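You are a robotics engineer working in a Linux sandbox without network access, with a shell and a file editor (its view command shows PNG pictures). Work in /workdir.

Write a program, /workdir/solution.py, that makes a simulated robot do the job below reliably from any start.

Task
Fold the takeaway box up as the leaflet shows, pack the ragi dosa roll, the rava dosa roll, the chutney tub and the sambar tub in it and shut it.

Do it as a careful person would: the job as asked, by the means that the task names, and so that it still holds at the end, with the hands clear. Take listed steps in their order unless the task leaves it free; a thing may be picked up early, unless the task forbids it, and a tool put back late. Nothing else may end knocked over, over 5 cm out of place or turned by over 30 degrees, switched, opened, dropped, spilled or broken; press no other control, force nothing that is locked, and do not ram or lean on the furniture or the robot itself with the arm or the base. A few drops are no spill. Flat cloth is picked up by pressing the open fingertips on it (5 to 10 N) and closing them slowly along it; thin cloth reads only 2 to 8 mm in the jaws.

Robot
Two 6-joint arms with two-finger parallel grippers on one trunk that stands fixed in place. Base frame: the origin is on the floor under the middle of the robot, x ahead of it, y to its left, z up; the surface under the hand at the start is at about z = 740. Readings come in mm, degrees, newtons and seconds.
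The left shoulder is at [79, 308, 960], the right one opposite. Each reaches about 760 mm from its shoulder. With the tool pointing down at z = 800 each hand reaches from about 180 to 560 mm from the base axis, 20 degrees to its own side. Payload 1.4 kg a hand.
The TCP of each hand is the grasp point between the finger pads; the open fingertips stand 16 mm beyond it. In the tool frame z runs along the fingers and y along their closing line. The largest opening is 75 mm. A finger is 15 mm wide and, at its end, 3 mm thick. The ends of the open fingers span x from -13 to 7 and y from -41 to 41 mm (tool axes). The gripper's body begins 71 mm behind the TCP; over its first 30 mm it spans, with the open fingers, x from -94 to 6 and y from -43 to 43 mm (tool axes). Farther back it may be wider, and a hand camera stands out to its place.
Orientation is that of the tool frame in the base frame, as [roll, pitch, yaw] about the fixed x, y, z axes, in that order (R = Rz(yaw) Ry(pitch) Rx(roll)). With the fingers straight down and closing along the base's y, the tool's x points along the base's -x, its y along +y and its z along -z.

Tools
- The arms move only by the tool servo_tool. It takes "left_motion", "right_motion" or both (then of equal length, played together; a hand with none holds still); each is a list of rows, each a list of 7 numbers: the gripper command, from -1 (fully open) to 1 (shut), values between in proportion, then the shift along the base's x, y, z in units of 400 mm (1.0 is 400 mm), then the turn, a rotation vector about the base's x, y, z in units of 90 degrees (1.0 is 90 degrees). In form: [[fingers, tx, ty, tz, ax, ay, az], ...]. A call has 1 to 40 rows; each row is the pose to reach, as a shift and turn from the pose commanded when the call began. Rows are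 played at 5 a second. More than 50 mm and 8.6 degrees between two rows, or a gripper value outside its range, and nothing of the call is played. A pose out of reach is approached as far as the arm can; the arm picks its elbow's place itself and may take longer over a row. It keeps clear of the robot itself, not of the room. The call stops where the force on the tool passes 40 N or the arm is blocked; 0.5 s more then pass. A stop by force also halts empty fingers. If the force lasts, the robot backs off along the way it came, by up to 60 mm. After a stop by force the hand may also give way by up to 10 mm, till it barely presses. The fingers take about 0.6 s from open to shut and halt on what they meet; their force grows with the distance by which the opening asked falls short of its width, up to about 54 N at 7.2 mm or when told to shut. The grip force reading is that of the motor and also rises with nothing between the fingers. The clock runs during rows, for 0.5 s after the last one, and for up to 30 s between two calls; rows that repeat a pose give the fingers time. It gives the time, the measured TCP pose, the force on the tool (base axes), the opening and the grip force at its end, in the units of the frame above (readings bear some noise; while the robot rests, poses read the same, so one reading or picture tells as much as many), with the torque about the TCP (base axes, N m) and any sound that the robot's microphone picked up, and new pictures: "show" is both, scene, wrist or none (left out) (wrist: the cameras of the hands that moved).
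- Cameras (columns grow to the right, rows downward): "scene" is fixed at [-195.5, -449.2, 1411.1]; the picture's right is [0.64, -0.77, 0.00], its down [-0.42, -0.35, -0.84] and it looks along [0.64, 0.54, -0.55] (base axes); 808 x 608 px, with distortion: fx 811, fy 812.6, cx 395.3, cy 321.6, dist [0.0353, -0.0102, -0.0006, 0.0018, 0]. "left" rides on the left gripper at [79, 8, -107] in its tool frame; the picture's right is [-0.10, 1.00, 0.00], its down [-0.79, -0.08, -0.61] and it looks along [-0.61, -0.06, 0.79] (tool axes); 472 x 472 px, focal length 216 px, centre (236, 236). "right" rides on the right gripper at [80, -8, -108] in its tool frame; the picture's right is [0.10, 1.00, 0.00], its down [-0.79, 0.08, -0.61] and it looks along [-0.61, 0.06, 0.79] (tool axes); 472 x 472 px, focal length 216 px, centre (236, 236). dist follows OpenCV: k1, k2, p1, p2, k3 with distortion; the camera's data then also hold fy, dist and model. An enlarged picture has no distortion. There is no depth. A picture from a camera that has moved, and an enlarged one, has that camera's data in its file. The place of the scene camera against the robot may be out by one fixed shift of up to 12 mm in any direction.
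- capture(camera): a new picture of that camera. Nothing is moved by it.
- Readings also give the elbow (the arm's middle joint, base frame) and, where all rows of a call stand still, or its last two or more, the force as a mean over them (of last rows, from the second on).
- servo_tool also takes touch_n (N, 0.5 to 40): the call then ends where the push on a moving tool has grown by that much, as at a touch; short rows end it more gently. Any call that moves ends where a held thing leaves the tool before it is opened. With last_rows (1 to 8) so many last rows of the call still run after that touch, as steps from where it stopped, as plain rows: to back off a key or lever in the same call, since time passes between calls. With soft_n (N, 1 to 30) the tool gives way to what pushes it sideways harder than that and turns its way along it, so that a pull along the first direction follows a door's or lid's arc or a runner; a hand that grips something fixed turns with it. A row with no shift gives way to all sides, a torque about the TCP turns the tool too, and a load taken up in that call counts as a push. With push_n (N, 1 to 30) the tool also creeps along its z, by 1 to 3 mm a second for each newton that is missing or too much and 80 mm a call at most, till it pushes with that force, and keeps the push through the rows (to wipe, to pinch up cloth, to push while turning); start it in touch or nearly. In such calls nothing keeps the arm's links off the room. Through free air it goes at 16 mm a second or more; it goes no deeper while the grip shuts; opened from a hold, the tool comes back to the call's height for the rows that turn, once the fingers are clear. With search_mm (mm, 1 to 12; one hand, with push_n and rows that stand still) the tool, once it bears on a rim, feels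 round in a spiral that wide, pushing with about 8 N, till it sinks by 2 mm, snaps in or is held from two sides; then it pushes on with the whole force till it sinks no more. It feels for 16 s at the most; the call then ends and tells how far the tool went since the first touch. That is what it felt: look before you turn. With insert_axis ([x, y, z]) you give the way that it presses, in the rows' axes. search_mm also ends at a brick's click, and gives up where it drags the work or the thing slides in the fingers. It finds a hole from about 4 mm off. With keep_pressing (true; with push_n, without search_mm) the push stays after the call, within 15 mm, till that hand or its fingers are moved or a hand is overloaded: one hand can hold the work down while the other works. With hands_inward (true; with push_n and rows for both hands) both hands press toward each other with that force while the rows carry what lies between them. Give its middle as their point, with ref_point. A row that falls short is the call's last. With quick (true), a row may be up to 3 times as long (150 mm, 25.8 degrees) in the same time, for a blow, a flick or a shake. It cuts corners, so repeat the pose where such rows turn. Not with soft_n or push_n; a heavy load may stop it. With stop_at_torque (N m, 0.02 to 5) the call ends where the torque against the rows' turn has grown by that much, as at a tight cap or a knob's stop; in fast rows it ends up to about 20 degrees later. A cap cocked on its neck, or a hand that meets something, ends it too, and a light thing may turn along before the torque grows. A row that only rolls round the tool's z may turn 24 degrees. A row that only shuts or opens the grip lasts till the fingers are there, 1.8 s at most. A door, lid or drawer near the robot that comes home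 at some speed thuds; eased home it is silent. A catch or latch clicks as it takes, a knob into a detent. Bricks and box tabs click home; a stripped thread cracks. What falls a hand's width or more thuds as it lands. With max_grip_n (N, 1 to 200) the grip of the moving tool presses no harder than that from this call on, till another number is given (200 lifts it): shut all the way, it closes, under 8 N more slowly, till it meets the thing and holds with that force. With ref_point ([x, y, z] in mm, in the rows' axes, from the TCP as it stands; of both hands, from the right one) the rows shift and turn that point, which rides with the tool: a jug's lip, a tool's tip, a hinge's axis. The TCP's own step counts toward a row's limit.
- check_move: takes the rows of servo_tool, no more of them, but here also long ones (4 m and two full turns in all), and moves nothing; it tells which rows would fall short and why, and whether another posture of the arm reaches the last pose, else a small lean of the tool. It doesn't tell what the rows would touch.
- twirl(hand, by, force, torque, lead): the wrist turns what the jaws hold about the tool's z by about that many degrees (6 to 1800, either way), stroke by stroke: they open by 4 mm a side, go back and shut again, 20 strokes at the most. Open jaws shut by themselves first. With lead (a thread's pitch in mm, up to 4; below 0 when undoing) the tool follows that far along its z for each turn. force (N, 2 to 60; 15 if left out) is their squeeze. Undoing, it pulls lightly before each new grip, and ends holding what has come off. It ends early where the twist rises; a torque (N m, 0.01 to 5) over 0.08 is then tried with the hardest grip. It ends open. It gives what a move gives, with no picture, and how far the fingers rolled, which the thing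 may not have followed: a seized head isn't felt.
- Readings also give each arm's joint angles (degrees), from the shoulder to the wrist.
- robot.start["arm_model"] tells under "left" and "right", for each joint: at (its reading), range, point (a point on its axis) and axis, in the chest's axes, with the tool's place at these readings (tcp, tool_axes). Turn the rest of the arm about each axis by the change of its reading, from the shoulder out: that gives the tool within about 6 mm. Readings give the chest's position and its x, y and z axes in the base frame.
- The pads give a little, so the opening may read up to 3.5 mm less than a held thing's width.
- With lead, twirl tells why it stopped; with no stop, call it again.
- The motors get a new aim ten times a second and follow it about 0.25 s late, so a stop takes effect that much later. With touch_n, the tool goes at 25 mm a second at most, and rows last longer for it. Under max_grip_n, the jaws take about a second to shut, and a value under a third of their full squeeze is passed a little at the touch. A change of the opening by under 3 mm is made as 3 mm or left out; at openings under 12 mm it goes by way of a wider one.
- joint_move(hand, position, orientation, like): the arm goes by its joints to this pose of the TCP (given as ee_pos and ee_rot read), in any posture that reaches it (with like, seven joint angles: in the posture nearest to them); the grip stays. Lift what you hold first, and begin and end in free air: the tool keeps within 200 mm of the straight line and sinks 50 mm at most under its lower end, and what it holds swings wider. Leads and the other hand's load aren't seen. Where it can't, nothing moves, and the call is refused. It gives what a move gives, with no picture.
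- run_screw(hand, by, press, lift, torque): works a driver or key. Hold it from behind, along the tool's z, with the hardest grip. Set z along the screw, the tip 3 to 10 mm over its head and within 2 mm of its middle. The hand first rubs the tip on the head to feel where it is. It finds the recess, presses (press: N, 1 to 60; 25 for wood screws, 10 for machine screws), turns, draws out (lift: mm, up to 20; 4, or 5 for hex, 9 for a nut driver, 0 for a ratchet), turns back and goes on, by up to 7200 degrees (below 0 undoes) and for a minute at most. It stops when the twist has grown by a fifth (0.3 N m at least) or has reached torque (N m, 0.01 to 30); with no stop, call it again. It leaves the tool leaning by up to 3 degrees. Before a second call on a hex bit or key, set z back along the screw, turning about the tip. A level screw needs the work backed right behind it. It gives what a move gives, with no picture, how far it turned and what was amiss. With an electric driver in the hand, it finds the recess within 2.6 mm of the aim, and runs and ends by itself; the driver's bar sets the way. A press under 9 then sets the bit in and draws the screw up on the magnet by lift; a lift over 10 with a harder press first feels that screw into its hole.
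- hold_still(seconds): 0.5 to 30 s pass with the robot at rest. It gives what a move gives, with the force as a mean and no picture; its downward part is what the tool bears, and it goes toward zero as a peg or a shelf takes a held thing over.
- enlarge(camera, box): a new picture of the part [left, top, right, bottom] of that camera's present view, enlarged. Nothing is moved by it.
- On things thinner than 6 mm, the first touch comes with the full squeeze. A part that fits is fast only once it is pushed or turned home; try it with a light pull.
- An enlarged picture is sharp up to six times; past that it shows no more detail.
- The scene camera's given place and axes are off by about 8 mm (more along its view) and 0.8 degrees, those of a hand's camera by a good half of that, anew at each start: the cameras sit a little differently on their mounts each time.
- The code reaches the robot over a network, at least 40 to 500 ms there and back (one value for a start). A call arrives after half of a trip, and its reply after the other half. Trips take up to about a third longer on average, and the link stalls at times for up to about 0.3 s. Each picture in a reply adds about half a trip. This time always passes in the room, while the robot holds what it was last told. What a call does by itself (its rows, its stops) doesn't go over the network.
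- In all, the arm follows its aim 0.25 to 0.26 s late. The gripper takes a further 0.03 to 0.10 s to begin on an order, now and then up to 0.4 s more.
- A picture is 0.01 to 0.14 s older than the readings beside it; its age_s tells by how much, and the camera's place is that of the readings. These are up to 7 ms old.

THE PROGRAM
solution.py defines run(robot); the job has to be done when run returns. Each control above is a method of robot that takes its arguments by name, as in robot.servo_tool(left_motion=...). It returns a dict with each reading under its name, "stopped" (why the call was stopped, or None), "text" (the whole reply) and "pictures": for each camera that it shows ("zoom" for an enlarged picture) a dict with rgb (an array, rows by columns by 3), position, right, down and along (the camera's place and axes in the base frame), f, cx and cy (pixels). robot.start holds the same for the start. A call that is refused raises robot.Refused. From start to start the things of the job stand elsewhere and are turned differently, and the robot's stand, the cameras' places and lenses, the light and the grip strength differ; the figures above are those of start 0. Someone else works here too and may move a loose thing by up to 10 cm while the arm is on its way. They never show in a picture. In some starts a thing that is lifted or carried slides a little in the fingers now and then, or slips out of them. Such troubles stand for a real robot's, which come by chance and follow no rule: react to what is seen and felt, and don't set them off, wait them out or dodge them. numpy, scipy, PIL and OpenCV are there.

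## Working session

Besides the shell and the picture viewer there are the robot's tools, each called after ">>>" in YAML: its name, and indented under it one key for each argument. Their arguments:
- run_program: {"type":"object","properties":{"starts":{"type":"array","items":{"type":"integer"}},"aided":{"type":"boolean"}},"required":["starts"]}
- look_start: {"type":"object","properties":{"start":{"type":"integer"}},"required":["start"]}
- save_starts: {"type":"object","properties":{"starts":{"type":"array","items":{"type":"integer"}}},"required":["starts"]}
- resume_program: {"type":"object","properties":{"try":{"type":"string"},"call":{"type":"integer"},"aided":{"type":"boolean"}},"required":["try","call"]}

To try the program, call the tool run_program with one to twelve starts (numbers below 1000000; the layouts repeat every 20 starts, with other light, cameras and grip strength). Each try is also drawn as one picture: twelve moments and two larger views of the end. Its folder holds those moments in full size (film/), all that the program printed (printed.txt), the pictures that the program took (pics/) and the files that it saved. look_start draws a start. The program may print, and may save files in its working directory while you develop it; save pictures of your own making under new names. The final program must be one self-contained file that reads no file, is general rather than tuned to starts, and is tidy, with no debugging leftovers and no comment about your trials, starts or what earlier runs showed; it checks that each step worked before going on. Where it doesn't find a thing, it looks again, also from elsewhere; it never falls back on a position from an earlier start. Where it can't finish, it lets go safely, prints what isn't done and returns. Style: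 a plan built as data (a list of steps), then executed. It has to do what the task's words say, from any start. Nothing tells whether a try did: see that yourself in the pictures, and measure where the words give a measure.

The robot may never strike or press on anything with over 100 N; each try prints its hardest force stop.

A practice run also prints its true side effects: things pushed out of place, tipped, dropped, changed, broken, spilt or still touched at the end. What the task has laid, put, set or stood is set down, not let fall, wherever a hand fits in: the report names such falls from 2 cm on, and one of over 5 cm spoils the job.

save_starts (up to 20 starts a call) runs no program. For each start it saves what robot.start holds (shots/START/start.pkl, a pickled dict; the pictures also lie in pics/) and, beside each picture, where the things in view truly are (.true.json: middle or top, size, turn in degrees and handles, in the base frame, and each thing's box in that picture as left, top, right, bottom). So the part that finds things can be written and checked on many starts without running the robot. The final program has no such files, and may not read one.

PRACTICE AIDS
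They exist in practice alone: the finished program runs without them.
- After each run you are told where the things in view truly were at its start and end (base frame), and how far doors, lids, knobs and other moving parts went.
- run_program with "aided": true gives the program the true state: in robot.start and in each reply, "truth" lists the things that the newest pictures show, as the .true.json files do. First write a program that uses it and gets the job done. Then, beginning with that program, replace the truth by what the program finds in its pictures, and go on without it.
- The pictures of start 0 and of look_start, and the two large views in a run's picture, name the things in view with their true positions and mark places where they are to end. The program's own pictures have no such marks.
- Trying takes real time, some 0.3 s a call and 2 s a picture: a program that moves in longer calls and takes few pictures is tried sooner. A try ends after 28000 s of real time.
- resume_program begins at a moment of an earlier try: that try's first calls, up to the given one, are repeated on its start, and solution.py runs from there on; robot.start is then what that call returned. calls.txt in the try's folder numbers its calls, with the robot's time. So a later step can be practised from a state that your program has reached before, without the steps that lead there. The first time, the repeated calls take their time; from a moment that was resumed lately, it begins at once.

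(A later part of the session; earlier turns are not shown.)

```bash
cd /workdir && sed -n 400,760p s/f_ops.py; cat s/g_plan.py s/z_dev.py
```

```text
                self.margin, self.lane, self.grip, self.u = min(margin, grip.margin), lane, grip, u

    @staticmethod
    def tilted(box, angle):
        spin, pivot = turn(box.U, angle), box.at(0, -END_V)
        return spin, pivot - spin @ pivot

    def raising(self, tilt, rise, lean):
        return (2 * END_V * (1 - cos(tilt)) - self.REACH * cos(rise) - 4, 2 * END_V * sin(tilt) + self.REACH * sin(rise), lean)

    @staticmethod
    def closing(state):
        angle, along, lean = state
        return along * sin(angle) - 2, 56 + along * cos(angle), lean

    def run(self):
        cell, arms, lane, grip = self.cell, self.cell.arms, self.lane, self.grip
        grip.take()
        box = cell.box
        lane.crease, lane.inward = box.at(self.u, END_V), -box.V
        cell.travel(lane.hand, *lane.pose(*self.APPROACH[0], 0), 0)

        def holder(tilt, push=0 * UP, at=None):
            spin, shift = self.tilted(box, tilt)
            return pushing(grip.hand, spin @ grip.tip + shift, spin @ grip.R, push, at)

        def push(x, z, lean, tilt, rise, newtons):
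            force = newtons * mix(UP, lane.inward, rise)
            arms.move({lane.hand: [pushing(lane.hand, *lane.pose(x, z, lean, 0), force)],
                       grip.hand: [holder(tilt, -force, lane.point(x, z))]}, step=20)
            trace(lane, -1)

        arms.go(grip.hand, *(holder(tilt) for tilt in np.linspace(0, self.TILT, 9)), step=20)
        lane.stroke([(*row, 0, 0, 0) for row in self.APPROACH[1:]], step=30)
        for i, (tilt, rise, lean) in enumerate(self.RAISING):
            push(*self.raising(tilt, rise, lean), tilt, rise, min(2 * i, 4))
        for state in self.CLOSING[:2]:
            push(*self.closing(state), 0, 90 + state[0], 3)
        arms.go(grip.hand, (grip.tip, grip.R))
        arms.go(grip.hand, (None, None, 44), rest=2)
        away = grip.tip + UP * 42
        arms.go(grip.hand, (away - box.V * 12,), (away - box.V * 70,), step=15)
        for state in self.CLOSING[2:]:
            lane.put(*self.closing(state), 0, (1, -3), step=15)
        lane.stroke([(*self.closing(state), 0, 0, -3) for state in self.CLOSING[-2:1:-1]], step=25)
        arms.go(grip.hand, (away - box.V * 12, None, 70), (grip.tip - box.V * 12,), (grip.tip - box.V * 4, None, 0), step=20, rest=3)
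        lane.stroke([(x, z, 50, 0, 0, 0) for x, z in ((60, 150), (20, 170), (-30, 175), (-90, 175), (-130, 190))], step=30)
        grip.let_go()
        cell.box = box.folded({"back wall": 43, "lid": 35})


# ----------------------------------------------------------------- packing

PLACES = {"ragi dosa roll": (55, 4), "rava dosa roll": (10, 4), "chutney tub": (-46, 40), "sambar tub": (-46, -33)}


def misplacement(cell, name):
    """How far a thing is from its place in the box, where it leaves room for the rest, the wings and the flap."""
    if name not in cell.packed:
        return 1000.0
    du, dv, yaw = np.subtract(cell.packed[name], (*PLACES[name], 0))
    return max(abs(du) + 70 * abs(sin(yaw)) * ("roll" in name), 0.7 * abs(dv))


class Pack:
    """Take a roll or a tub and set it down at its place in the box; a roll is to lie along v."""
    loose = ()

    def __init__(self, cell, box, name):
        self.cell, self.name, self.margin, best = cell, name, -100.0, -1e9
        contents = cell.contents(box)
        thing = self.thing = contents.pop(name, None) or cell.things[name]
        self.roll = "roll" in name
        self.opening, self.squeeze = (44 if name in cell.packed else 50, 4.5) if self.roll else (72, 9)
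        across = thing.yaw + (np.array([0, 180]) if self.roll else np.arange(0, 360, 20))
        placed = box.yaw + (np.array([0, 180]) if self.roll else np.arange(0, 360, 30))
        leans, cants = (0, 12, -12, 24, -24, 36, -36, 46, -46), (0, 12, -12, 24, -24) if self.roll else (0,)
        across, placed, lean, cant = np.array(list(itertools.product(across, placed, leans, cants))).T

        def axes(closing):
            along = heading(closing + 90)
            return aim(mix(mix(-UP, heading(closing), cant), along, lean), along)

        R0, R1 = axes(across), axes(placed)
        height = np.maximum(overhang(R0) + 3 + 25 * np.abs(sin(cant)), 7)
        offset = times(height, UP) + times(8 * np.tan(np.radians(np.abs(lean))), R0[..., 2] * [1, 1, 0])
        pick = thing.foot + offset
        put = box.at(*PLACES[name], CARD + 1) + np.einsum("nij,nkj,nk->ni", R1, R0, offset)
        tree = cKDTree(np.vstack([cell.clutter(name, "platter"), box.points(without=("base",))]
                                 + [other.points for other in contents.values()]))
        for hand in HANDS:
            margin = np.full(len(R0), 40.0)
            for tips, R, width in ((pick, R0, self.opening), (self.stand_off(pick, R0), R0, self.opening),
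                                   (pick + UP * 40, R0, self.opening),
                                   *((put + UP * lift, R1, thing.size[0] + 6) for lift in (0, 35, 70))):
                balls, room = body(hand, tips, R, width)
                floor = (balls[:, :, 2] - RADII)[:, BEHIND > 25].min(axis=1) - cell.level
                margin = np.minimum.reduce([margin, room + 12, 3 * clearance(balls, tree) + 12, 3 * floor])
            score = np.minimum(margin, 24) - 0.15 * np.abs(lean) - 0.4 * np.abs(cant)
            i = np.argmax(score)
            if score[i] > best:
                best, self.margin, self.hand = score[i], margin[i], hand
                self.pick, self.put = (pick[i], R0[i]), (put[i], R1[i])

    @staticmethod
    def stand_off(tip, R):
        return tip + 30 * (UP - R[..., 2])

    def take(self):
        cell, arms, hand, name, (tip, R) = self.cell, self.cell.arms, self.hand, self.name, self.pick
        cell.travel(hand, self.stand_off(tip, R), R, self.opening)
        seen = self.thing
        for height in (32, 0):
            before = seen
            cell.things.pop(name, None), cell.packed.pop(name, None)
            seen = cell.spot(name, [cell.look(hand)]) and {**cell.things, **cell.contents()}[name]
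            askew = seen and self.roll * wrap(2 * (seen.yaw - before.yaw)) / 2
            if not seen or norm(seen.foot - before.foot) > 10 + height / 2 or abs(askew) > 12:
                raise Trouble(f"the {name} is not where it was")
            tip, R = seen.foot + turn(UP, askew) @ (tip - before.foot), turn(UP, askew) @ R
            arms.go(hand, (tip + height * (UP - R[:, 2] / 4), R), step=12, rest=1)
        arms.go(hand, (None, None, 0), rest=8, max_grip_n=self.squeeze)
        note("  held", arms.width(hand), arms.reading[hand + "_finger_force"], quiet=True)
        cell.things.pop(name, None), cell.packed.pop(name, None)
        self.pick, self.load = (tip, R), (seen.points[::3] - tip) @ R
        if not self.holding():
            raise Trouble(f"the {name} is not in the jaws")

    def holding(self):
        return abs(self.cell.arms.width(self.hand) - self.thing.size[0] + 2) < 9

    def set_down(self, tip, R):
        arms, hand = self.cell.arms, self.hand
        with contextlib.suppress(Trouble):
            arms.go(hand, (tip + UP * 12, R), step=15, carrying=True)
            arms.go(hand, (tip,), step=5, rest=1, carrying=True)
        note("  at", arms.width(hand), arms.force(hand, tip), quiet=True)
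        arms.go(hand, (None, None, max(arms.width(hand), self.thing.size[0] - 5) + 9), rest=4, max_grip_n=200)
        arms.go(hand, (tip + UP * 70,), step=15)

    def carry(self, tip, R):
        cell = self.cell
        cell.arms.travel(self.hand, tip + UP * 70, R, 0, cell.tree(cell.box), cell.level, self.load)
        if not self.holding():
            raise Trouble(f"the {self.name} slipped out of the jaws")

    def run(self):
        cell, arms, hand, box, (tip, R) = self.cell, self.cell.arms, self.hand, self.cell.box, self.put
        note("pack", self.name, hand, self.margin, self.pick[1][:, 2], quiet=True)
        self.take()
        try:
            arms.go(hand, (self.pick[0] + UP * 40,), step=12, carrying=True)
            self.carry(tip, R)
            cell.confirm(hand, held=tip + UP * 70 + self.load @ R.T)
        except Trouble:
            cell.lost = arms.pose(hand)[0] * [1, 1, 0] + UP * TABLE
            if self.holding():
                self.carry(*self.pick)
                self.set_down(*self.pick)
            raise
        shift, spin = box.change_to(cell.box)
        self.set_down(spin @ tip + shift, spin @ R)


# ---------------------------------------------------------------- shutting

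def stances(hand, way, trees):
    """The tool axes with which shut fingers can follow a way, best first, with their margins and balls."""
    R, lean = fan((15, 28, 40, 52), range(0, 360, 20), range(0, 360, 30))
    balls, margin = body(hand, np.array(way)[None], R[:, None], 0)
    margin = margin.min(axis=1) + 4
    keep = margin >= min(4, margin.max())
    R, lean, balls, margin = R[keep], lean[keep], balls[keep], margin[keep]
    for i, tree in enumerate(trees):
        margin = np.minimum(margin, 3 * clearance(balls[:, i], tree, True) + 14)
    aside = balls[:, -1, -7:, 1].mean(axis=1) * np.sign(SHOULDER[hand][1])
    order = np.argsort(-np.minimum(margin, 22) - 0.05 * aside + 0.1 * lean)
    return R[order], margin[order], balls[order]


class Lower:
    """Squeeze the wings in with a fingertip on each, and lower the lid by them till they are between the sides."""
    SINKING = [(58, 41), (72, 44), (82, 48), (88, 54), (90, 61), (90, 68)]
    SLIDE = 12.0  # how far the lid draws the box along
    loose = LID_CREASES

    def __init__(self, cell, box, name):
        self.cell, self.R, self.margin, swept = cell, {}, 100.0, []
        self.sides = {hand: int(np.sign(box.U[1] * SHOULDER[hand][1])) or 1 for hand in HANDS}
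        states = self.states(box)
        states = [states[i] for i in (0, 0, 2, -1, -1)]
        trees = [cell.tree(state) for state in states]
        for hand, s in self.sides.items():
            way = [self.on_wing(state, s) + gap * s * box.U for state, gap in zip(states, (35, 3, 3, 3, 30))]
            R, margin, balls = stances(hand, way, trees)
            margin = np.minimum(margin, 100 * (R[..., 2] @ (-s * box.U) - 0.35))
            best = np.argmax(np.minimum(margin, 22) - 6 * np.abs(R[..., 0] @ box.U))
            self.R[hand], self.margin = R[best], min(self.margin, margin[best])
            swept.append(balls[best])
        self.margin = min(self.margin, *(arm_gap(left, right) + 10 for left, right in zip(*swept)))
        if self.margin > 0:
            self.margin = min(self.margin, max(Shut(cell, states[-1].folded({"lid": 60}), name).margin, 0) + 6)

    def states(self, box):
        inside = box.folded({f"{side} lid wing": 100 for side in SIDES.values()})
        return [box, inside] + [inside.moved(*(box.origin - k * self.SLIDE * box.V)[:2], box.yaw).folded({"back wall": a, "lid": b})
                                for k, (a, b) in zip(np.linspace(0, 1, len(self.SINKING)), self.SINKING)]

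    @staticmethod
    def on_wing(state, s):
        return state.on(f"{SIDES[s]} lid wing", (s * (WING_U + 27), LID_V + 130)) + s * state.U * CARD / 2

    def rows(self, state, gap=0, squeeze=0, closing=0):
        """Both hands' rows, with their fingertips so far outside the wings."""
        rows = {}
        for hand, s in self.sides.items():
            inward, R, point = -s * state.U, self.R[hand], self.on_wing(state, s)
            force = squeeze * inward + closing * state.frame("lid")[1][:, 2]
            rows[hand] = [(*pushing(hand, point - gap * inward - corner(R, inward), R, force), 0)]
        return rows

    def run(self):
        cell, arms = self.cell, self.cell.arms
        for hand, (row,) in self.rows(cell.box, 35).items():
            cell.travel(hand, *row)
        cell.confirm(hand)
        start, inside, *sinking = self.states(cell.box)
        arms.move(self.rows(start, 3), step=15)
        arms.move(self.rows(inside, 0, 5), step=6, rest=1)
        note("in", true_angles(), TRUTH.get("takeaway box", {}).get("centre"), *[arms.force(h, arms.pose(h)[0]) for h in HANDS], quiet=True)
        for state in sinking:
            arms.move(self.rows(state, 0, 5, 1.5), step=10)
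            note("down", true_angles(), TRUTH.get("takeaway box", {}).get("centre"), *[arms.force(h, arms.pose(h)[0]) for h in HANDS], quiet=True)
            if min(arms.pose(hand)[0][2] - arms.sent(hand)[0][2] for hand in HANDS) > 5:
                break
        arms.move(self.rows(state, 8), step=10)
        arms.move(self.rows(state, 35), step=20)
        cell.box = state.folded({"back wall": 87, "lid": 58, "left lid wing": 89, "right lid wing": 89})


class Nudge:
    """Push the box by one of its sides, so that it moves out and turns its front toward a hand."""
    GYRATION = 75.0
    loose = LID_CREASES

    def __init__(self, cell, box):
        self.cell, self.margin, far = cell, -100.0, 1 if box.U[0] > 0 else -1
        for s, v, length in ((-far, -35, 65), (-far, -20, 75), (far, 72, 45)):
            hand, states = HANDS[int(s * box.U[1] < 0)], self.states(box, s, v, length)
            R, margin, _ = stances(hand, self.way(states, s, v), [cell.tree(state) for state in [box] * 2 + states])
            if margin[0] > self.margin and self.margin < GOOD / 2:
                self.margin, self.hand, self.R, self.push = margin[0], hand, R[0], (s, v, length)

    def states(self, box, s, v, length):
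        """A pushed thing turns about a point on the other side of its middle."""
        pivot = box.at(0, -self.GYRATION ** 2 / v)
        angles = s * np.degrees(length / (v + self.GYRATION ** 2 / v)) * np.array([0, 0.5, 1])
        return [box.moved(*(pivot + turn(UP, angle) @ (box.origin - pivot))[:2], box.yaw + angle) for angle in angles]

    @staticmethod
    def way(states, s, v):
        return [states[0].at(s * (SIDE_U + 26), v, z) for z in (90, 22)] + [state.at(s * (SIDE_U + 8), v, 22) for state in states]

    def run(self):
        cell, arms, (s, v, length) = self.cell, self.cell.arms, self.push
        states = self.states(cell.box, s, v, length)
        above, beside, *pushes = self.way(states, s, v)
        cell.travel(self.hand, above, self.R, 0)
        arms.go(self.hand, (beside,), *(pushing(self.hand, tip, self.R, -2 * s * cell.box.U) for tip in pushes), step=12, rest=1)
        cell.box = states[-1]
        arms.go(self.hand, *((tip, self.R) for tip in self.way(states[-1:], s, v)[1::-1]), step=20)


class Shut:
    """One hand presses the lid down while the other tucks the flap in behind the front wall."""
    loose = LID_CREASES

    def __init__(self, cell, box, name):
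        self.cell, self.margin, best = cell, -100.0, -1e9
        states = self.states(box)
        trees = [cell.tree(state) for state in states]
        self.hand = HANDS[int(box.V[1] > 0)]
        s = np.sign(box.U[0])
        for u in (0, 25 * s, 50 * s):
            way, spot = [box.at(u, v, z) for v, z in ((-122, 110), (-120, 76), (-90, 64))], (0.6 * u, LID_V + 85)
            tuck_R, tuck_margin, tuck_balls = stances(self.hand, way, [trees[1], trees[1], trees[2]])
            press_R, press_margin, press_balls = stances(OTHER[self.hand], [self.on_lid(state, spot) for state in states], trees)
            for i in range(min(len(tuck_R), 12)):
                margin = np.minimum(np.minimum(press_margin, tuck_margin[i]), arm_gap(press_balls[:, 2], tuck_balls[i, 2]) + 10)
                score = np.minimum(margin, 25) - 12 * press_R[:, 2, 2] - 0.05 * abs(u)
                j = np.argmax(score)
                if score[j] > best:
                    best, self.margin, self.u, self.spot = score[j], margin[j], u, spot
                    self.tuck_R, self.press_R = tuck_R[i], press_R[j]

    @staticmethod
    def states(box):
        return [box] + [box.folded({"back wall": 88, "lid": b, "lid flap": f}) for b, f in ((71, 70), (76, 100), (90, 90))]

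    @staticmethod
    def on_lid(state, spot, above=0):
        return state.on("lid", spot) - (CARD / 2 + above) * state.frame("lid")[1][:, 2]

    def press(self, lid, newtons, above=0, against=0):
        state = self.cell.box.folded({"back wall": 89, "lid": lid})
        tip = self.on_lid(state, self.spot, above) + UP * overhang(self.press_R)
        return (*pushing(OTHER[self.hand], tip, self.press_R, newtons * state.frame("lid")[1][:, 2] - against * state.V), 0)

    def tuck(self, v, z, newtons=0):
        box = self.cell.box
        return (*pushing(self.hand, box.at(self.u, v, z + overhang(self.tuck_R)), self.tuck_R, newtons * box.V), 0)

    def run(self):
        cell, arms, tucker, presser = self.cell, self.cell.arms, self.hand, OTHER[self.hand]
        note("shut", self.margin, tucker, self.tuck_R[:, 2].round(2).tolist(), self.press_R[:, 2].round(2).tolist(), quiet=True)
        start, V = min(cell.box.angles["lid"], 66), cell.box.V
        cell.travel(presser, *self.press(start, 0, 45))
        arms.go(presser, self.press(start, 0, 5), self.press(70, 3), step=12, rest=1)
        cell.box = cell.box.folded({"lid": 71})
        note("lid", true_angles(), TRUTH.get("takeaway box", {}).get("centre"), arms.force(tucker, arms.pose(tucker)[0]), arms.force(presser, arms.pose(presser)[0]), quiet=True)
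        cell.travel(tucker, *self.tuck(-122, 110))
        arms.go(tucker, self.tuck(-120, 76), self.tuck(-104, 76), step=12)
        anchor, push = arms.pose(presser)[0] @ V, 3
        for lid, v, z in ((70, -92, 74), (70, -82, 74), (74, -83, 68), (78, -85, 62), (82, -86, 61)):
            drift = np.clip(arms.pose(presser)[0] @ V - anchor, 0, 20)
            arms.move({tucker: [self.tuck(v + drift, z, push)], presser: [self.press(lid, 4, 0, 0.6 * push)]}, step=8, rest=1)
            push = np.clip(arms.force(tucker, arms.pose(tucker)[0]) @ V, 2, 7)
            note("in", true_angles(), TRUTH.get("takeaway box", {}).get("centre"), arms.force(tucker, arms.pose(tucker)[0]), arms.force(presser, arms.pose(presser)[0]), quiet=True)
        arms.move({tucker: [self.tuck(-110, 68), self.tuck(-122, 110)], presser: [self.press(84, 3)]}, step=15)
        note("off", true_angles(), TRUTH.get("takeaway box", {}).get("centre"), arms.force(tucker, arms.pose(tucker)[0]), arms.force(presser, arms.pose(presser)[0]), quiet=True)
        arms.go(presser, self.press(90, 3), step=6, rest=2)
        note("home", true_angles(), TRUTH.get("takeaway box", {}).get("centre"), arms.force(tucker, arms.pose(tucker)[0]), arms.force(presser, arms.pose(presser)[0]), quiet=True)
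        arms.go(presser, self.press(90, 0), self.press(90, 0, 20), self.press(90, 0, 70), step=12)
        cell.box = cell.box.folded({"back wall": 90, "lid": 90, "lid flap": 90})
        note("free", true_angles(), TRUTH.get("takeaway box", {}).get("centre"), arms.force(tucker, arms.pose(tucker)[0]), arms.force(presser, arms.pose(presser)[0]), quiet=True)


def shut_or_nudge(cell, box, name):
    work = Shut(cell, box, name)
    nudge = Nudge(cell, box) if work.margin < GOOD / 2 else work
    return nudge if nudge.margin > 0 else work


# ---------------------------------------------------------------- the plan

# A step works on its parts, in the order that suits the hands, till each one's progress has reached the aim.
# If that fails in so many tries, the least will do. place: where the box had best stand, front wall to the left.
Step = collections.namedtuple("Step", "what work parts progress aim least tries place")


def angle(cell, name):
    return cell.box.angles[name]


def front_rolled(cell, name):
    return min(cell.box.angles[crease] + 15 * (crease != "front wall") for crease in FRONT_CREASES)


def lid_lowered(cell, name):
    angles = cell.box.angles
    return min(angles["back wall"] + 8, angles["lid"] + 36, angles["left lid wing"], angles["right lid wing"])


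def lid_shut(cell, name):
    angles = cell.box.angles
    return min(angles["lid"], angles["lid flap"] + 10, angles["left lid wing"] + 10, angles["right lid wing"] + 10)


def packed(cell, name):
    return -misplacement(cell, name)


def panels(ending):
    return [name for name in NAMES if name.endswith(ending)]


PLAN = [
    Step("stand the side walls up", SideFold, panels("side"), angle, 84, 78, 4, (390, 40, 170)),
    Step("fold the four ears in", ear_fold, panels("ear"), angle, 82, 76, 3, (390, 40, 180)),
    Step("roll the front wall over the ears", FrontFold, ["front wall"], front_rolled, 84, 80, 3, (390, 40, 180)),
    Step("raise the back wall and the lid", BackFold, ["back wall"], angle, 32, 24, 3, (390, 100, 180)),
    Step("fold the lid's wings", wing_fold, panels("wing"), angle, 62, 52, 3, (365, 0, 270)),
    Step("fold the lid's flap", flap_fold, ["lid flap"], angle, 60, 50, 3, (365, 0, 270)),
    *(Step(f"pack the {name}", Pack, [name], packed, -11, -22, 5, (365, 0, 270)) for name in PLACES),
    Step("lower the lid, wings inside", Lower, ["lid"], lid_lowered, 83, 80, 4, (375, 0, 262)),
    Step("shut the lid, flap inside", shut_or_nudge, ["lid"], lid_shut, 87, 84, 7, None),
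]


def carry_out(cell, step):
    tries = dict.fromkeys(step.parts, step.tries)
    while todo := [part for part in step.parts if tries[part] and step.progress(cell, part) < step.aim]:
        def best_work(box):
            return max(((step.work(cell, box, part), part) for part in todo), key=lambda pair: pair[0].margin)

        work, part, former = None, todo[0], cell.box
        note_state(cell, step.what)
        try:
            work, part = arrange(cell, best_work, step.place)
            work.run()
            cell.park()
        except Trouble as trouble:
            print(f"{part}: {trouble}")
            cell.retreat()
        tries[part] -= 1
        cell.survey(work.loose if work else (), former)
        if part in PLACES and part not in {**cell.things, **cell.packed}:
            cell.seek(part, [cell.box.origin] + [cell.lost] * (cell.lost is not None))
        note(f"{cell.arms.reading['t']:.0f}s", AB(part), f"{step.progress(cell, part):.0f}", *([f"({TRUTH[part]['now']:.0f})"] if "now" in TRUTH.get(part, {}) else []), same_line=True)
    if min(step.progress(cell, part) for part in step.parts) < step.least:
        raise Trouble("it did not come out as it should")


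def run(robot):
    cell, steps = Cell(robot), list(PLAN)
    try:
        for offset in (0, 60, -50):
            try:
                cell.explore(offset)
                break
            except Trouble as trouble:
                print(f"looking round: {trouble}")
                cell.retreat()
        else:
            raise Trouble("the things of the job were not found")
        cell.mirrored = abs(wrap(cell.box.yaw)) < 90
        while steps:
            carry_out(cell, steps[0])
            steps.pop(0)
        print("The box is folded, packed and shut.")
    except Trouble as trouble:
        cell.retreat()
        print(f"Stopped, as {trouble}. Not done: " + "; ".join(step.what for step in steps))
# development aids (not part of the final program)
import pickle
np.set_printoptions(precision=1, suppress=True, linewidth=200)
TRUTH, FRESH, SHOTS, LOG, DETAIL, CELLS = {}, set(), [], [], [], []
AB = lambda n: "".join(w[0] for w in n.split())


def absorb(reply):
    if "truth" in reply:
        FRESH.clear()
    for t in reply.get("truth", []):
        n = t["name"].replace("takeaway box ", ""); TRUTH[n] = t; FRESH.add(n)


def note(*words, quiet=False, same_line=False):
    f = lambda w: f"{w:.0f}" if isinstance(w, float) and abs(w) > 1 else {AB(k): round(v) for k, v in w.items()} if isinstance(w, dict) else w
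    line = " ".join(str(f(w)) for w in words)
    DETAIL.append(f"[{len(LOG) + len(SHOTS)} t={CELLS[-1].arms.reading['t']:.0f}] " + line)
    if not quiet:
        print(line, end=" | " if same_line else "\n")


def true_angles():
    return " ".join(f"{AB(n)}={t['now']:.0f}" for n, t in sorted(TRUTH.items()) if n in FRESH and "now" in t and abs(t["now"]) > 1.6)


def note_box(tag, cell, views, box=None):
    box, b = box or cell.box, TRUTH.get("takeaway box")
    miss = np.r_[box.origin[:2] - b["centre"][:2], wrap(box.yaw - b["yaw"])] if b else ""
    parts = [f"{AB(n)}={a:.0f}" + (f"({TRUTH[n]['now']:.0f})" if n in FRESH and abs(TRUTH[n]["now"] - a) > 3 else "")
             for n, a in box.angles.items() if n != "base" and (abs(a) > 3 or n in FRESH and abs(TRUTH[n]["now"]) > 3)]
    note(tag, box.place.round(), miss, [round(float(fits(box, v)), 2) for v in views], *([views[0].error] if tag == "confirm" else []), *parts, quiet=True)
    SHOTS[-1]["fit"] = (box.place, box.angles)


def trace(lane, finger):
    note("   lane %.0f,%.0f F%.0f,%.0f" % (*lane.where(finger), *lane.felt(finger)), true_angles(), quiet=True)


_play, _picture, _init = Arms.play, Cell.picture, Cell.__init__
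def _logged(self, rows, *a):
    reading = self.reading
    try:
        return _play(self, rows, *a)
    finally:
        absorb(self.reading)
        LOG.append((rows, {k: v for k, v in self.reading.items() if k not in ("pictures", "text")}))
def _shot(cell, hand):
    out = _picture(cell, hand)
    SHOTS.append(dict(n=len(LOG) + len(SHOTS), args=({k: v for k, v in out[0].items() if k != "rgb"}, *out[1:]), lens=dict(cell.cameras), known=dict(TRUTH), fresh=set(FRESH), zeros={h: z.copy() for h, z in ZEROS.items()},
                      box=cell.box and (cell.box.place, cell.box.angles), packed=dict(cell.packed)))
    return out
class Spy:
    def __init__(self, robot): self.robot = robot
    def __getattr__(self, name): return getattr(self.robot, name)
    def capture(self, **k):
        reply = self.robot.capture(**k); absorb(reply); return reply
def _made(cell, robot):
    _init(cell, Spy(robot)); CELLS.append(cell); absorb(robot.start)
Arms.play, Cell.picture, Cell.__init__ = _logged, _shot, _made


def state(cell):
    return dict(box=cell.box and (cell.box.place, cell.box.angles), things={n: (*t.foot[:2], t.yaw, t.foot[2]) for n, t in cell.things.items()}, packed=dict(cell.packed),
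                fixtures=cell.fixtures, table_edge=cell.table_edge, mirrored=cell.mirrored, cameras=dict(cell.cameras), zeros={h: z.copy() for h, z in ZEROS.items()})
def restore(cell, s):
    cell.box = Box(*s["box"][0], TABLE, s["box"][1]); cell.things = {n: Thing(n, *t) for n, t in s["things"].items()}
    cell.packed, cell.fixtures, cell.table_edge, cell.cameras = dict(s["packed"]), s["fixtures"], s["table_edge"], s["cameras"]
    cell.mirrored = s["mirrored"]
    for h in HANDS: ZEROS[h][:] = s["zeros"][h]
STATES = []
def note_state(cell, tag):
    STATES.append((len(LOG) + len(SHOTS), tag, state(cell)))


_run = run
def run(robot):
    try:
        _run(robot)
    finally:
        pickle.dump(LOG, open("log.pkl", "wb")); pickle.dump(SHOTS, open("shots.pkl", "wb")); pickle.dump(STATES, open("states.pkl", "wb"))
        open("detail.txt", "w").write("\n".join(DETAIL) + "\n")
```

```bash
cd /workdir && cat s/a_kin.py; cat tmp/fz.py tmp/wz.py tmp/dry.sh mk.sh
```

```text
"""Fold a takeaway box, pack two dosa rolls and two tubs in it, and shut it.

Lengths are in mm, angles in degrees (joint angles in radians), forces in N.
A hand's pose is the point between its fingertips and the tool's axes.
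"""
import collections
import contextlib
import itertools
import re

import cv2
import numpy as np
from scipy.spatial import cKDTree
from scipy.spatial.transform import Rotation

# ---------------------------------------------------------------- geometry

UP = np.array([0.0, 0.0, 1.0])


def cos(degrees):
    return np.cos(np.radians(degrees))


def sin(degrees):
    return np.sin(np.radians(degrees))


def wrap(degrees):
    return (degrees + 180) % 360 - 180


def dot(a, b):
    return np.sum(a * b, axis=-1)


def norm(v):
    return np.linalg.norm(v, axis=-1)


def unit(v):
    return np.asarray(v, float) / norm(v)[..., None]


def times(k, v):
    return np.asarray(k)[..., None] * v


def mix(a, b, degrees):
    """The direction that lies so many degrees from a toward b."""
    return times(cos(degrees), a) + times(sin(degrees), b)


def heading(degrees):
    return mix(np.array([1.0, 0, 0]), np.array([0, 1.0, 0]), degrees)


def turn(axis, degrees):
    return Rotation.from_rotvec(times(np.radians(degrees), unit(axis))).as_matrix()


def aim(z, x):
    """Tool axes with the fingers along z and the camera toward x."""
    z, x = np.broadcast_arrays(unit(z), x)
    x = unit(x - times(dot(x, z), z))
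    return np.stack([x, np.cross(z, x), z], axis=-1)


# -------------------------------------------------------------------- arms

HANDS = ("left", "right")
OTHER = {"left": "right", "right": "left"}
SHOULDER = {"left": np.array([60.0, 300, 960]), "right": np.array([60.0, -300, 960])}
OFFSET, UPPER_ARM, FOREARM, WRIST, CRANK = 20.0, 264.0, 252.2, 73.9, np.radians(13.8)
HAND = np.array([44.0, 0, 182.4])
TIP = np.array([0, 0, 16.0])
OPEN = 75.0
LIMITS = np.radians([[-110, 110], [-88, 118], [-90, 170], [-88, 88], [-88, 88], [-118, 118]])
STIFFNESS = np.array([280.0, 300, 280, 17, 15, 10])
FLEX = np.array([0.25, 0.25, 0.25, 0.1, 0.1, 0.1])  # share of a joint's lag by which its link bends unseen
ZEROS = {hand: np.zeros(6) for hand in HANDS}  # how far each joint stands beyond its reading, as the cameras tell
CHEST = np.array([30.0, 0, 864]), np.array([140.0, 420, 28])

# Balls that cover a hand: x, y, distance behind the tips, radius, and the
# radius that the robot's own collision check keeps free.
FINGER_BALLS = np.array([(0, 2, 6, 6, 8), (-3, 3, 18, 9, 10), (-9, 3, 33, 12, 15), (-22, 6, 60, 17, 24),
                         (3, 2, 36, 9, 9), (6, 3, 56, 12, 12), (-8, 8, 72, 15, 15), (-55, 12, 80, 19, 20)], float)
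BODY_BALLS = np.array([(-20, 20, 104, 25, 28), (-20, -20, 104, 25, 28), (-68, 20, 104, 26, 28),
                       (-68, -20, 104, 26, 28), (-44, 0, 145, 34, 34), (-44, 0, 185, 40, 42),
                       (80, 0, 123, 25, 26), (45, 0, 143, 12, 12), (15, 0, 160, 12, 12)], float)
JAW_SIDE = np.r_[np.tile([1, -1], len(FINGER_BALLS)), np.zeros(len(BODY_BALLS))]
HAND_BALLS = np.vstack([ball * [1, side, 1, 1, 1] for ball in FINGER_BALLS for side in (1, -1)] + [BODY_BALLS])
ARM_RADII = [40, 54, 40, 40, 40, 50]
BEHIND = np.r_[HAND_BALLS[:, 2], [200] * len(ARM_RADII)]
RADII, GUARD_RADII = np.r_[HAND_BALLS[:, 3], ARM_RADII], np.r_[HAND_BALLS[:, 4], ARM_RADII]


def inverse(hand, tip, R, true=True):
    """Joint readings for these poses (true ones, or as the robot reckons them), and how much reach is left."""
    d = tip - R @ HAND - SHOULDER[hand]
    azimuth = np.arctan2(d[..., 1], d[..., 0])
    out = heading(np.degrees(azimuth))
    side = np.cross(UP, out)
    z, x = R[..., 2], R[..., 0]
    link = unit(z - times(dot(z, side), side))
    d = d - WRIST * link - OFFSET * out
    span = norm(d)
    rise = np.arctan2(d[..., 2], dot(d, out)) + np.arccos(
        np.clip((UPPER_ARM ** 2 + span ** 2 - FOREARM ** 2) / (2 * UPPER_ARM * span), -1, 1))
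    fore = np.arctan2(d[..., 2] - UPPER_ARM * np.sin(rise), dot(d, out) - UPPER_ARM * np.cos(rise))
    pitch = (fore - np.arctan2(link[..., 2], dot(link, out)) - CRANK + np.pi) % (2 * np.pi) - np.pi
    x0 = np.cross(side, link)
    q = [azimuth, np.pi / 2 - rise, rise - fore + CRANK, pitch, np.arcsin(np.clip(dot(z, side), -1, 1)),
         np.arctan2(dot(np.cross(x0, x), z), dot(x0, x))]
    return np.stack(q, axis=-1) - true * ZEROS[hand], UPPER_ARM + FOREARM - span


def forward(hand, q, true=True):
    """Tip, tool axes, and a point on each joint's axis with that axis."""
    q = np.moveaxis(np.degrees(q + true * ZEROS[hand]), -1, 0)
    out = heading(q[0])
    side = np.cross(UP, out)
    fore = 90 - q[1] - q[2] + np.degrees(CRANK)
    link = mix(out, UP, 90 - q[1] - q[2] - q[3])
    shoulder = SHOULDER[hand] + OFFSET * out
    elbow = shoulder + UPPER_ARM * mix(out, UP, 90 - q[1])
    pitch = elbow + FOREARM * mix(out, UP, fore)
    wrist = pitch + WRIST * link
    z, x0 = mix(link, side, q[4]), np.cross(side, link)
    R = aim(z, mix(x0, np.cross(z, x0), q[5]))
    points = np.stack(np.broadcast_arrays(SHOULDER[hand], shoulder, elbow, pitch, wrist, wrist), axis=-2)
    axes = np.stack(np.broadcast_arrays(UP, side, side, side, -x0, z), axis=-2)
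    return wrist + R @ HAND, R, points, axes


def levers(hand, q, at):
    """Joint torques (N m) for each newton along x, y and z at a point."""
    _, _, points, axes = forward(hand, q)
    return np.cross(axes, np.asarray(at)[..., None, :] - points) / 1000


def pushing(hand, tip, R, force, at=None):
    """The pose to command so that the soft arm, held at this pose, pushes with this force."""
    q, _ = inverse(hand, tip, R)
    torque = dot(levers(hand, q, tip if at is None else at), np.asarray(force, float)[..., None, :])
    return forward(hand, q + torque / STIFFNESS * (1 + FLEX))[:2]


def overhang(R):
    """How far the lowest corner of the shut fingers lies below their tip."""
    return np.maximum(13 * R[..., 2, 0], -7 * R[..., 2, 0]) + 3 * np.abs(R[..., 2, 1])


def corner(R, way):
    """From the tip of the shut fingers to their corner that lies foremost in a direction."""
    return R @ [10 * np.tanh(8 * R[:, 0] @ way) - 3, 3 * np.tanh(8 * R[:, 1] @ way), 0]


def body(hand, tip, R, width):
    """Centres of the balls that cover the arm, and its margin to joint ends, reach and chest."""
    q, reach = inverse(hand, tip, R)
    _, _, points, axes = forward(hand, q)
    local = HAND_BALLS[:, :3] * [1, 1, -1] + times(times(np.asarray(width) / 2, JAW_SIDE), np.array([0, 1, 0]))
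    on_hand = np.asarray(tip)[..., None, :] + local @ np.swapaxes(R, -1, -2)
    elbow, pitch = points[..., 2, :], points[..., 3, :]
    on_arm = [points[..., 4, :] + 66 * axes[..., 4, :]] + [pitch + (elbow - pitch) * k / 4 for k in range(5)]
    balls = np.concatenate([on_hand, np.stack(on_arm, axis=-2)], axis=-2)
    joints = 2 * np.degrees(np.minimum(q - LIMITS[:, 0], LIMITS[:, 1] - q)).min(axis=-1)
    chest = (norm(np.maximum(np.abs(balls - CHEST[0]) - CHEST[1], 0)) - GUARD_RADII).min(axis=-1) - 15
    return balls, np.minimum(np.minimum(joints, reach), chest)


def arm_gap(balls, others):
    """Room between one arm in each of its poses and the other in the worst of its poses."""
    flat, gaps = balls.reshape(-1, 3), np.inf
    for other in others.reshape(-1, len(RADII), 3):
        squares = dot(flat, flat) + dot(other, other)[:, None] - 2 * other @ flat.T
        gaps = np.minimum(gaps, (np.sqrt(np.abs(squares)) - GUARD_RADII[:, None]).min(axis=0))
    return (gaps.reshape(balls.shape[:-1]) - GUARD_RADII).min(axis=-1) - 12


def clearance(balls, tree, skip_fingertips=False):
    """Room between an arm and a cloud of points."""
    room = np.full(balls.shape[:-2], 45.0)
    for part in (RADII < 20) & (BEHIND > 25 * skip_fingertips), (RADII >= 20) & (RADII < 30), RADII >= 30:
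        distances = tree.query(balls[..., part, :], distance_upper_bound=RADII[part].max() + 45)[0]
        room = np.minimum(room, (distances - RADII[part]).min(axis=-1))
    return room
"""fz.py RUN t0 t1 : fingertips in the true lid frame (w inward from the wing's hinge, s along, d depth)"""
import sys; sys.path.insert(0,'/workdir/tmp')
from sh import *
run,t0,t1=sys.argv[1],float(sys.argv[2]),float(sys.argv[3])
L=pickle.load(open(f'runs/{run}/log.pkl','rb')); S=load(run)
for h in HANDS: ZEROS[h][:]=S[-1]['zeros'][h]
T={}
for rows,r in L:
    for t in r.get('truth',[]): T[t['name'].replace('takeaway box ','')]=t
    if not t0<=r['t']<=t1: continue
    b=T['takeaway box']; box=Box(*b['centre'][:2],b['yaw'],740,{n:T[n]['now'] for n in NAMES if n in T and 'now' in T[n]})
    sh,ax=box.frame('lid'); out=[]
    for h in HANDS:
        R=Rotation.from_euler('xyz',r[h+'_ee_rot'],degrees=True).as_matrix(); q=inverse(h,r[h+'_ee_pos']+R@TIP,R,true=False)[0]
        tip,R=forward(h,q)[:2]; u,v,d=(tip-sh)@ax
        if abs(u)<200:
            out.append(f"{h[0]} u={u:.0f} s={v-LID_V:.0f} d={d:.0f} z={tip[2]-740:.0f} Z={np.round(R[:,2]@ax,2).tolist()} X={np.round(R[:,0]@ax,1).tolist()}")
            if h in rows: out.append('cmd %.0f,%.0f,%.0f'%tuple((rows[h][-1][0]-sh)@ax-[0,LID_V,0]))
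    print('%.0f'%r['t'],*out,*['%s=%.0f'%(AB(n),box.angles[n]) for n in ('back wall','lid','left lid wing','right lid wing','lid flap')],r['stopped'] or '')
"""wz.py RUN t0 t1 : world tips, commands, box"""
import sys; sys.path.insert(0,'/workdir/tmp')
from sh import *
run,t0,t1=sys.argv[1],float(sys.argv[2]),float(sys.argv[3])
L=pickle.load(open(f'runs/{run}/log.pkl','rb')); S=load(run)
for h in HANDS: ZEROS[h][:]=S[-1]['zeros'][h]
for rows,r in L:
    if not t0<=r['t']<=t1: continue
    T={t['name'].replace('takeaway box ',''):t for t in r.get('truth',[])}; out=[]
    for h in rows:
        R=Rotation.from_euler('xyz',r[h+'_ee_rot'],degrees=True).as_matrix(); q=inverse(h,r[h+'_ee_pos']+R@TIP,R,true=False)[0]
        tip,R=forward(h,q)[:2]
        out.append(f"{h[0]} {tip.round().astype(int).tolist()} lag {(rows[h][-1][0]-tip).round().astype(int).tolist()} {angle_between(R,rows[h][-1][1]):.0f}deg w={r[h+'_width']:.0f} n={len(rows[h])}"+(f" q={np.degrees(q).round().astype(int).tolist()}" if len(sys.argv)>4 else ''))
    b=T.get('takeaway box')
    print('%.0f'%r['t'],*out,b and (*map(int,b['centre'][:2]),int(b['yaw']%360)),*['%s=%.0f'%(AB(n),T[n]['now']) for n in ('back wall','lid','left lid wing','right lid wing','lid flap') if n in T],r['stopped'] or '',r.get('heard') or '')
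#!/bin/bash
# dry.sh N... : dry runs on two cores
cd /workdir; export OMP_NUM_THREADS=1 OPENBLAS_NUM_THREADS=1
printf "%s\n" "$@" | xargs -P2 -I{} sh -c 'python3 tmp/fake.py {} > tmp/dry{}.txt 2>&1'
for i in "$@"; do grep -v "^peak" tmp/dry$i.txt | sed 's/ *LOW MARGIN \(.\)[a-z]* \(-[0-9]*\) \[[^]]*\]//g; s/Not done:.*//; s/The box is folded, packed and shut./OK/' | tr '\n' ' ' | cut -c1-650; echo; done
#!/bin/sh
# mk.sh: development build; mk.sh final: the program without its development aids
cd /workdir
if [ "$1" = final ]; then
  cat s/a_kin.py s/b_box.py s/c_arms.py s/d_eyes.py s/e_cell.py s/f_ops.py s/g_plan.py | grep -vE '^\s*(note|note_box|note_state|trace)\(' > solution.py
else
  cat s/a_kin.py s/b_box.py s/c_arms.py s/d_eyes.py s/e_cell.py s/f_ops.py s/g_plan.py exp.py s/z_dev.py > solution.py
fi
python3 -m py_compile solution.py
```

```bash
cd /workdir && ls runs | tail -12; for s in 5 8 10 12 17 6 15; do echo "== $s"; grep -h -A1 "\] lid flap" runs/072_start$s/detail.txt | cut -c1-260; done
```

```text
069_start4
069_start5
070_start5
071_start5
072_start0
072_start10
072_start12
072_start15
072_start17
072_start5
072_start6
072_start8
== 5
[518 t=1159] lid flap left {'bw': 68, 'l': 46, 'lf': -7} {'bw': 38, 'l': 26, 'lf': 124} 14 fw=90 iw=91 lfe=90 llw=75 l=49 lf=-7 rbe=90 rfe=90 rs=89 wt=88
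[520 t=1166]   top 3 fw=89 iw=91 lfe=90 llw=74 l=82 lf=100 rbe=90 rfe=90 rs=89 wt=88
--
[541 t=1219] lid flap right {'bw': 31, 'l': 47, 'lf': 71} {'bw': 11, 'l': 35, 'lf': 119} 21 fw=90 iw=91 lbe=86 lfe=90 ls=90 l=51 lf=73 rlw=76 rs=89 wt=88
[542 t=1224]   top 2 fw=90 iw=91 lbe=86 lfe=90 ls=90 l=36 lf=120 rlw=76 wt=88
== 8
[565 t=1046] lid flap left {'bw': 63, 'l': 39, 'lf': 6} {'bw': 33, 'l': 19, 'lf': 124} 18 fw=90 iw=91 lfe=90 llw=70 l=42 lf=5 rbe=88 rfe=90 rs=90 wt=88
[567 t=1052]   top 3 fw=90 iw=91 lfe=90 llw=69 l=71 lf=101 rfe=90 rs=90 wt=88
--
[596 t=1114] lid flap left {'bw': 33, 'l': 38, 'lf': 57} {'bw': 9, 'l': 24, 'lf': 124} 22 fw=90 iw=91 lfe=90 llw=69 l=44 lf=63 rbe=86 rfe=90 rs=90 wt=88
[598 t=1120]   top 2 fw=90 iw=91 lfe=90 llw=69 l=22 lf=125 rfe=90 rs=90 wt=88
== 10
[624 t=1230] lid flap left {'bw': 59, 'l': 43, 'lf': -1} {'bw': 29, 'l': 23, 'lf': 124} 15 bw=60 fw=90 iw=90 lfe=90 llw=70 ls=90 l=40 rbe=90 rfe=90 rs=90 wt=89
[626 t=1236]   top 4 fw=90 iw=90 lfe=90 llw=69 ls=90 l=70 lf=101 rbe=89 rfe=90 rs=90 wt=89
--
[647 t=1288] lid flap left {'bw': 23, 'l': 40, 'lf': 70} {'bw': -1, 'l': 26, 'lf': 124} 25 bw=18 fw=90 iw=90 lbe=88 lfe=90 llw=69 ls=90 l=40 lf=73 rs=90 wt=89
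[648 t=1293]   top 2 fw=90 iw=90 lbe=88 lfe=90 llw=69 ls=90 l=18 lf=122 rs=90 wt=89
== 12
[537 t=1066] lid flap left {'bw': 68, 'l': 42, 'lf': -3} {'bw': 38, 'l': 22, 'lf': 124} 16 fw=89 iw=94 lfe=90 llw=73 l=46 lf=-5 rbe=90 rfe=90 rs=90 wt=86
[539 t=1073]   top 4 fw=89 iw=91 lfe=90 llw=72 l=76 lf=100 rbe=90 rfe=90 rs=90 wt=88
--
[560 t=1124] lid flap right {'bw': 28, 'l': 42, 'lf': 55} {'bw': 4, 'l': 28, 'lf': 124} 25 fw=90 iw=91 lbe=87 lfe=90 ls=90 l=49 lf=59 rfe=90 rlw=77 wt=88
[562 t=1131]   top 2 fw=90 iw=91 lbe=87 lfe=90 ls=90 l=24 lf=127 rfe=90 rlw=77 wt=88
== 17
[515 t=1172] lid flap right {'bw': 69, 'l': 45, 'lf': -5} {'bw': 41, 'l': 26, 'lf': 115} 20 fw=90 iw=95 lbe=90 lfe=90 ls=90 l=49 lf=-7 rfe=90 rlw=76 wt=84
[517 t=1178]   top 2 fw=90 iw=95 lbe=90 lfe=90 ls=90 l=68 lf=101 rfe=90 rlw=76 wt=84
--
[538 t=1236] lid flap left {'bw': 38, 'l': 40, 'lf': 60} {'bw': 17, 'l': 28, 'lf': 116} 14 fw=90 iw=95 lfe=90 llw=77 l=47 lf=64 rbe=82 rfe=90 rs=89 wt=84
[539 t=1241]   top 2 fw=90 iw=95 lfe=90 llw=77 l=25 lf=118 rfe=90 rs=89 wt=84
== 6
[564 t=1110] lid flap right {'bw': 63, 'l': 41, 'lf': 3} {'bw': 33, 'l': 21, 'lf': 124} 21 fw=90 iw=94 lbe=88 lfe=90 ls=90 l=46 rfe=90 rlw=69 wt=85
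[566 t=1116]   top 2 fw=90 iw=94 lbe=86 lfe=90 ls=90 l=30 lf=120 rfe=90 rlw=69 wt=85
== 15
[514 t=944] lid flap left {'bw': 62, 'l': 39, 'lf': 8} {'bw': 32, 'l': 19, 'lf': 124} 23 bw=60 fw=90 iw=98 lfe=90 llw=73 ls=90 l=42 lf=8 rbe=89 rs=89 wt=82
[516 t=949]   top 2 fw=90 iw=98 lfe=90 llw=73 ls=90 l=25 lf=123 rbe=89 rlw=78 rs=89 wt=82
```

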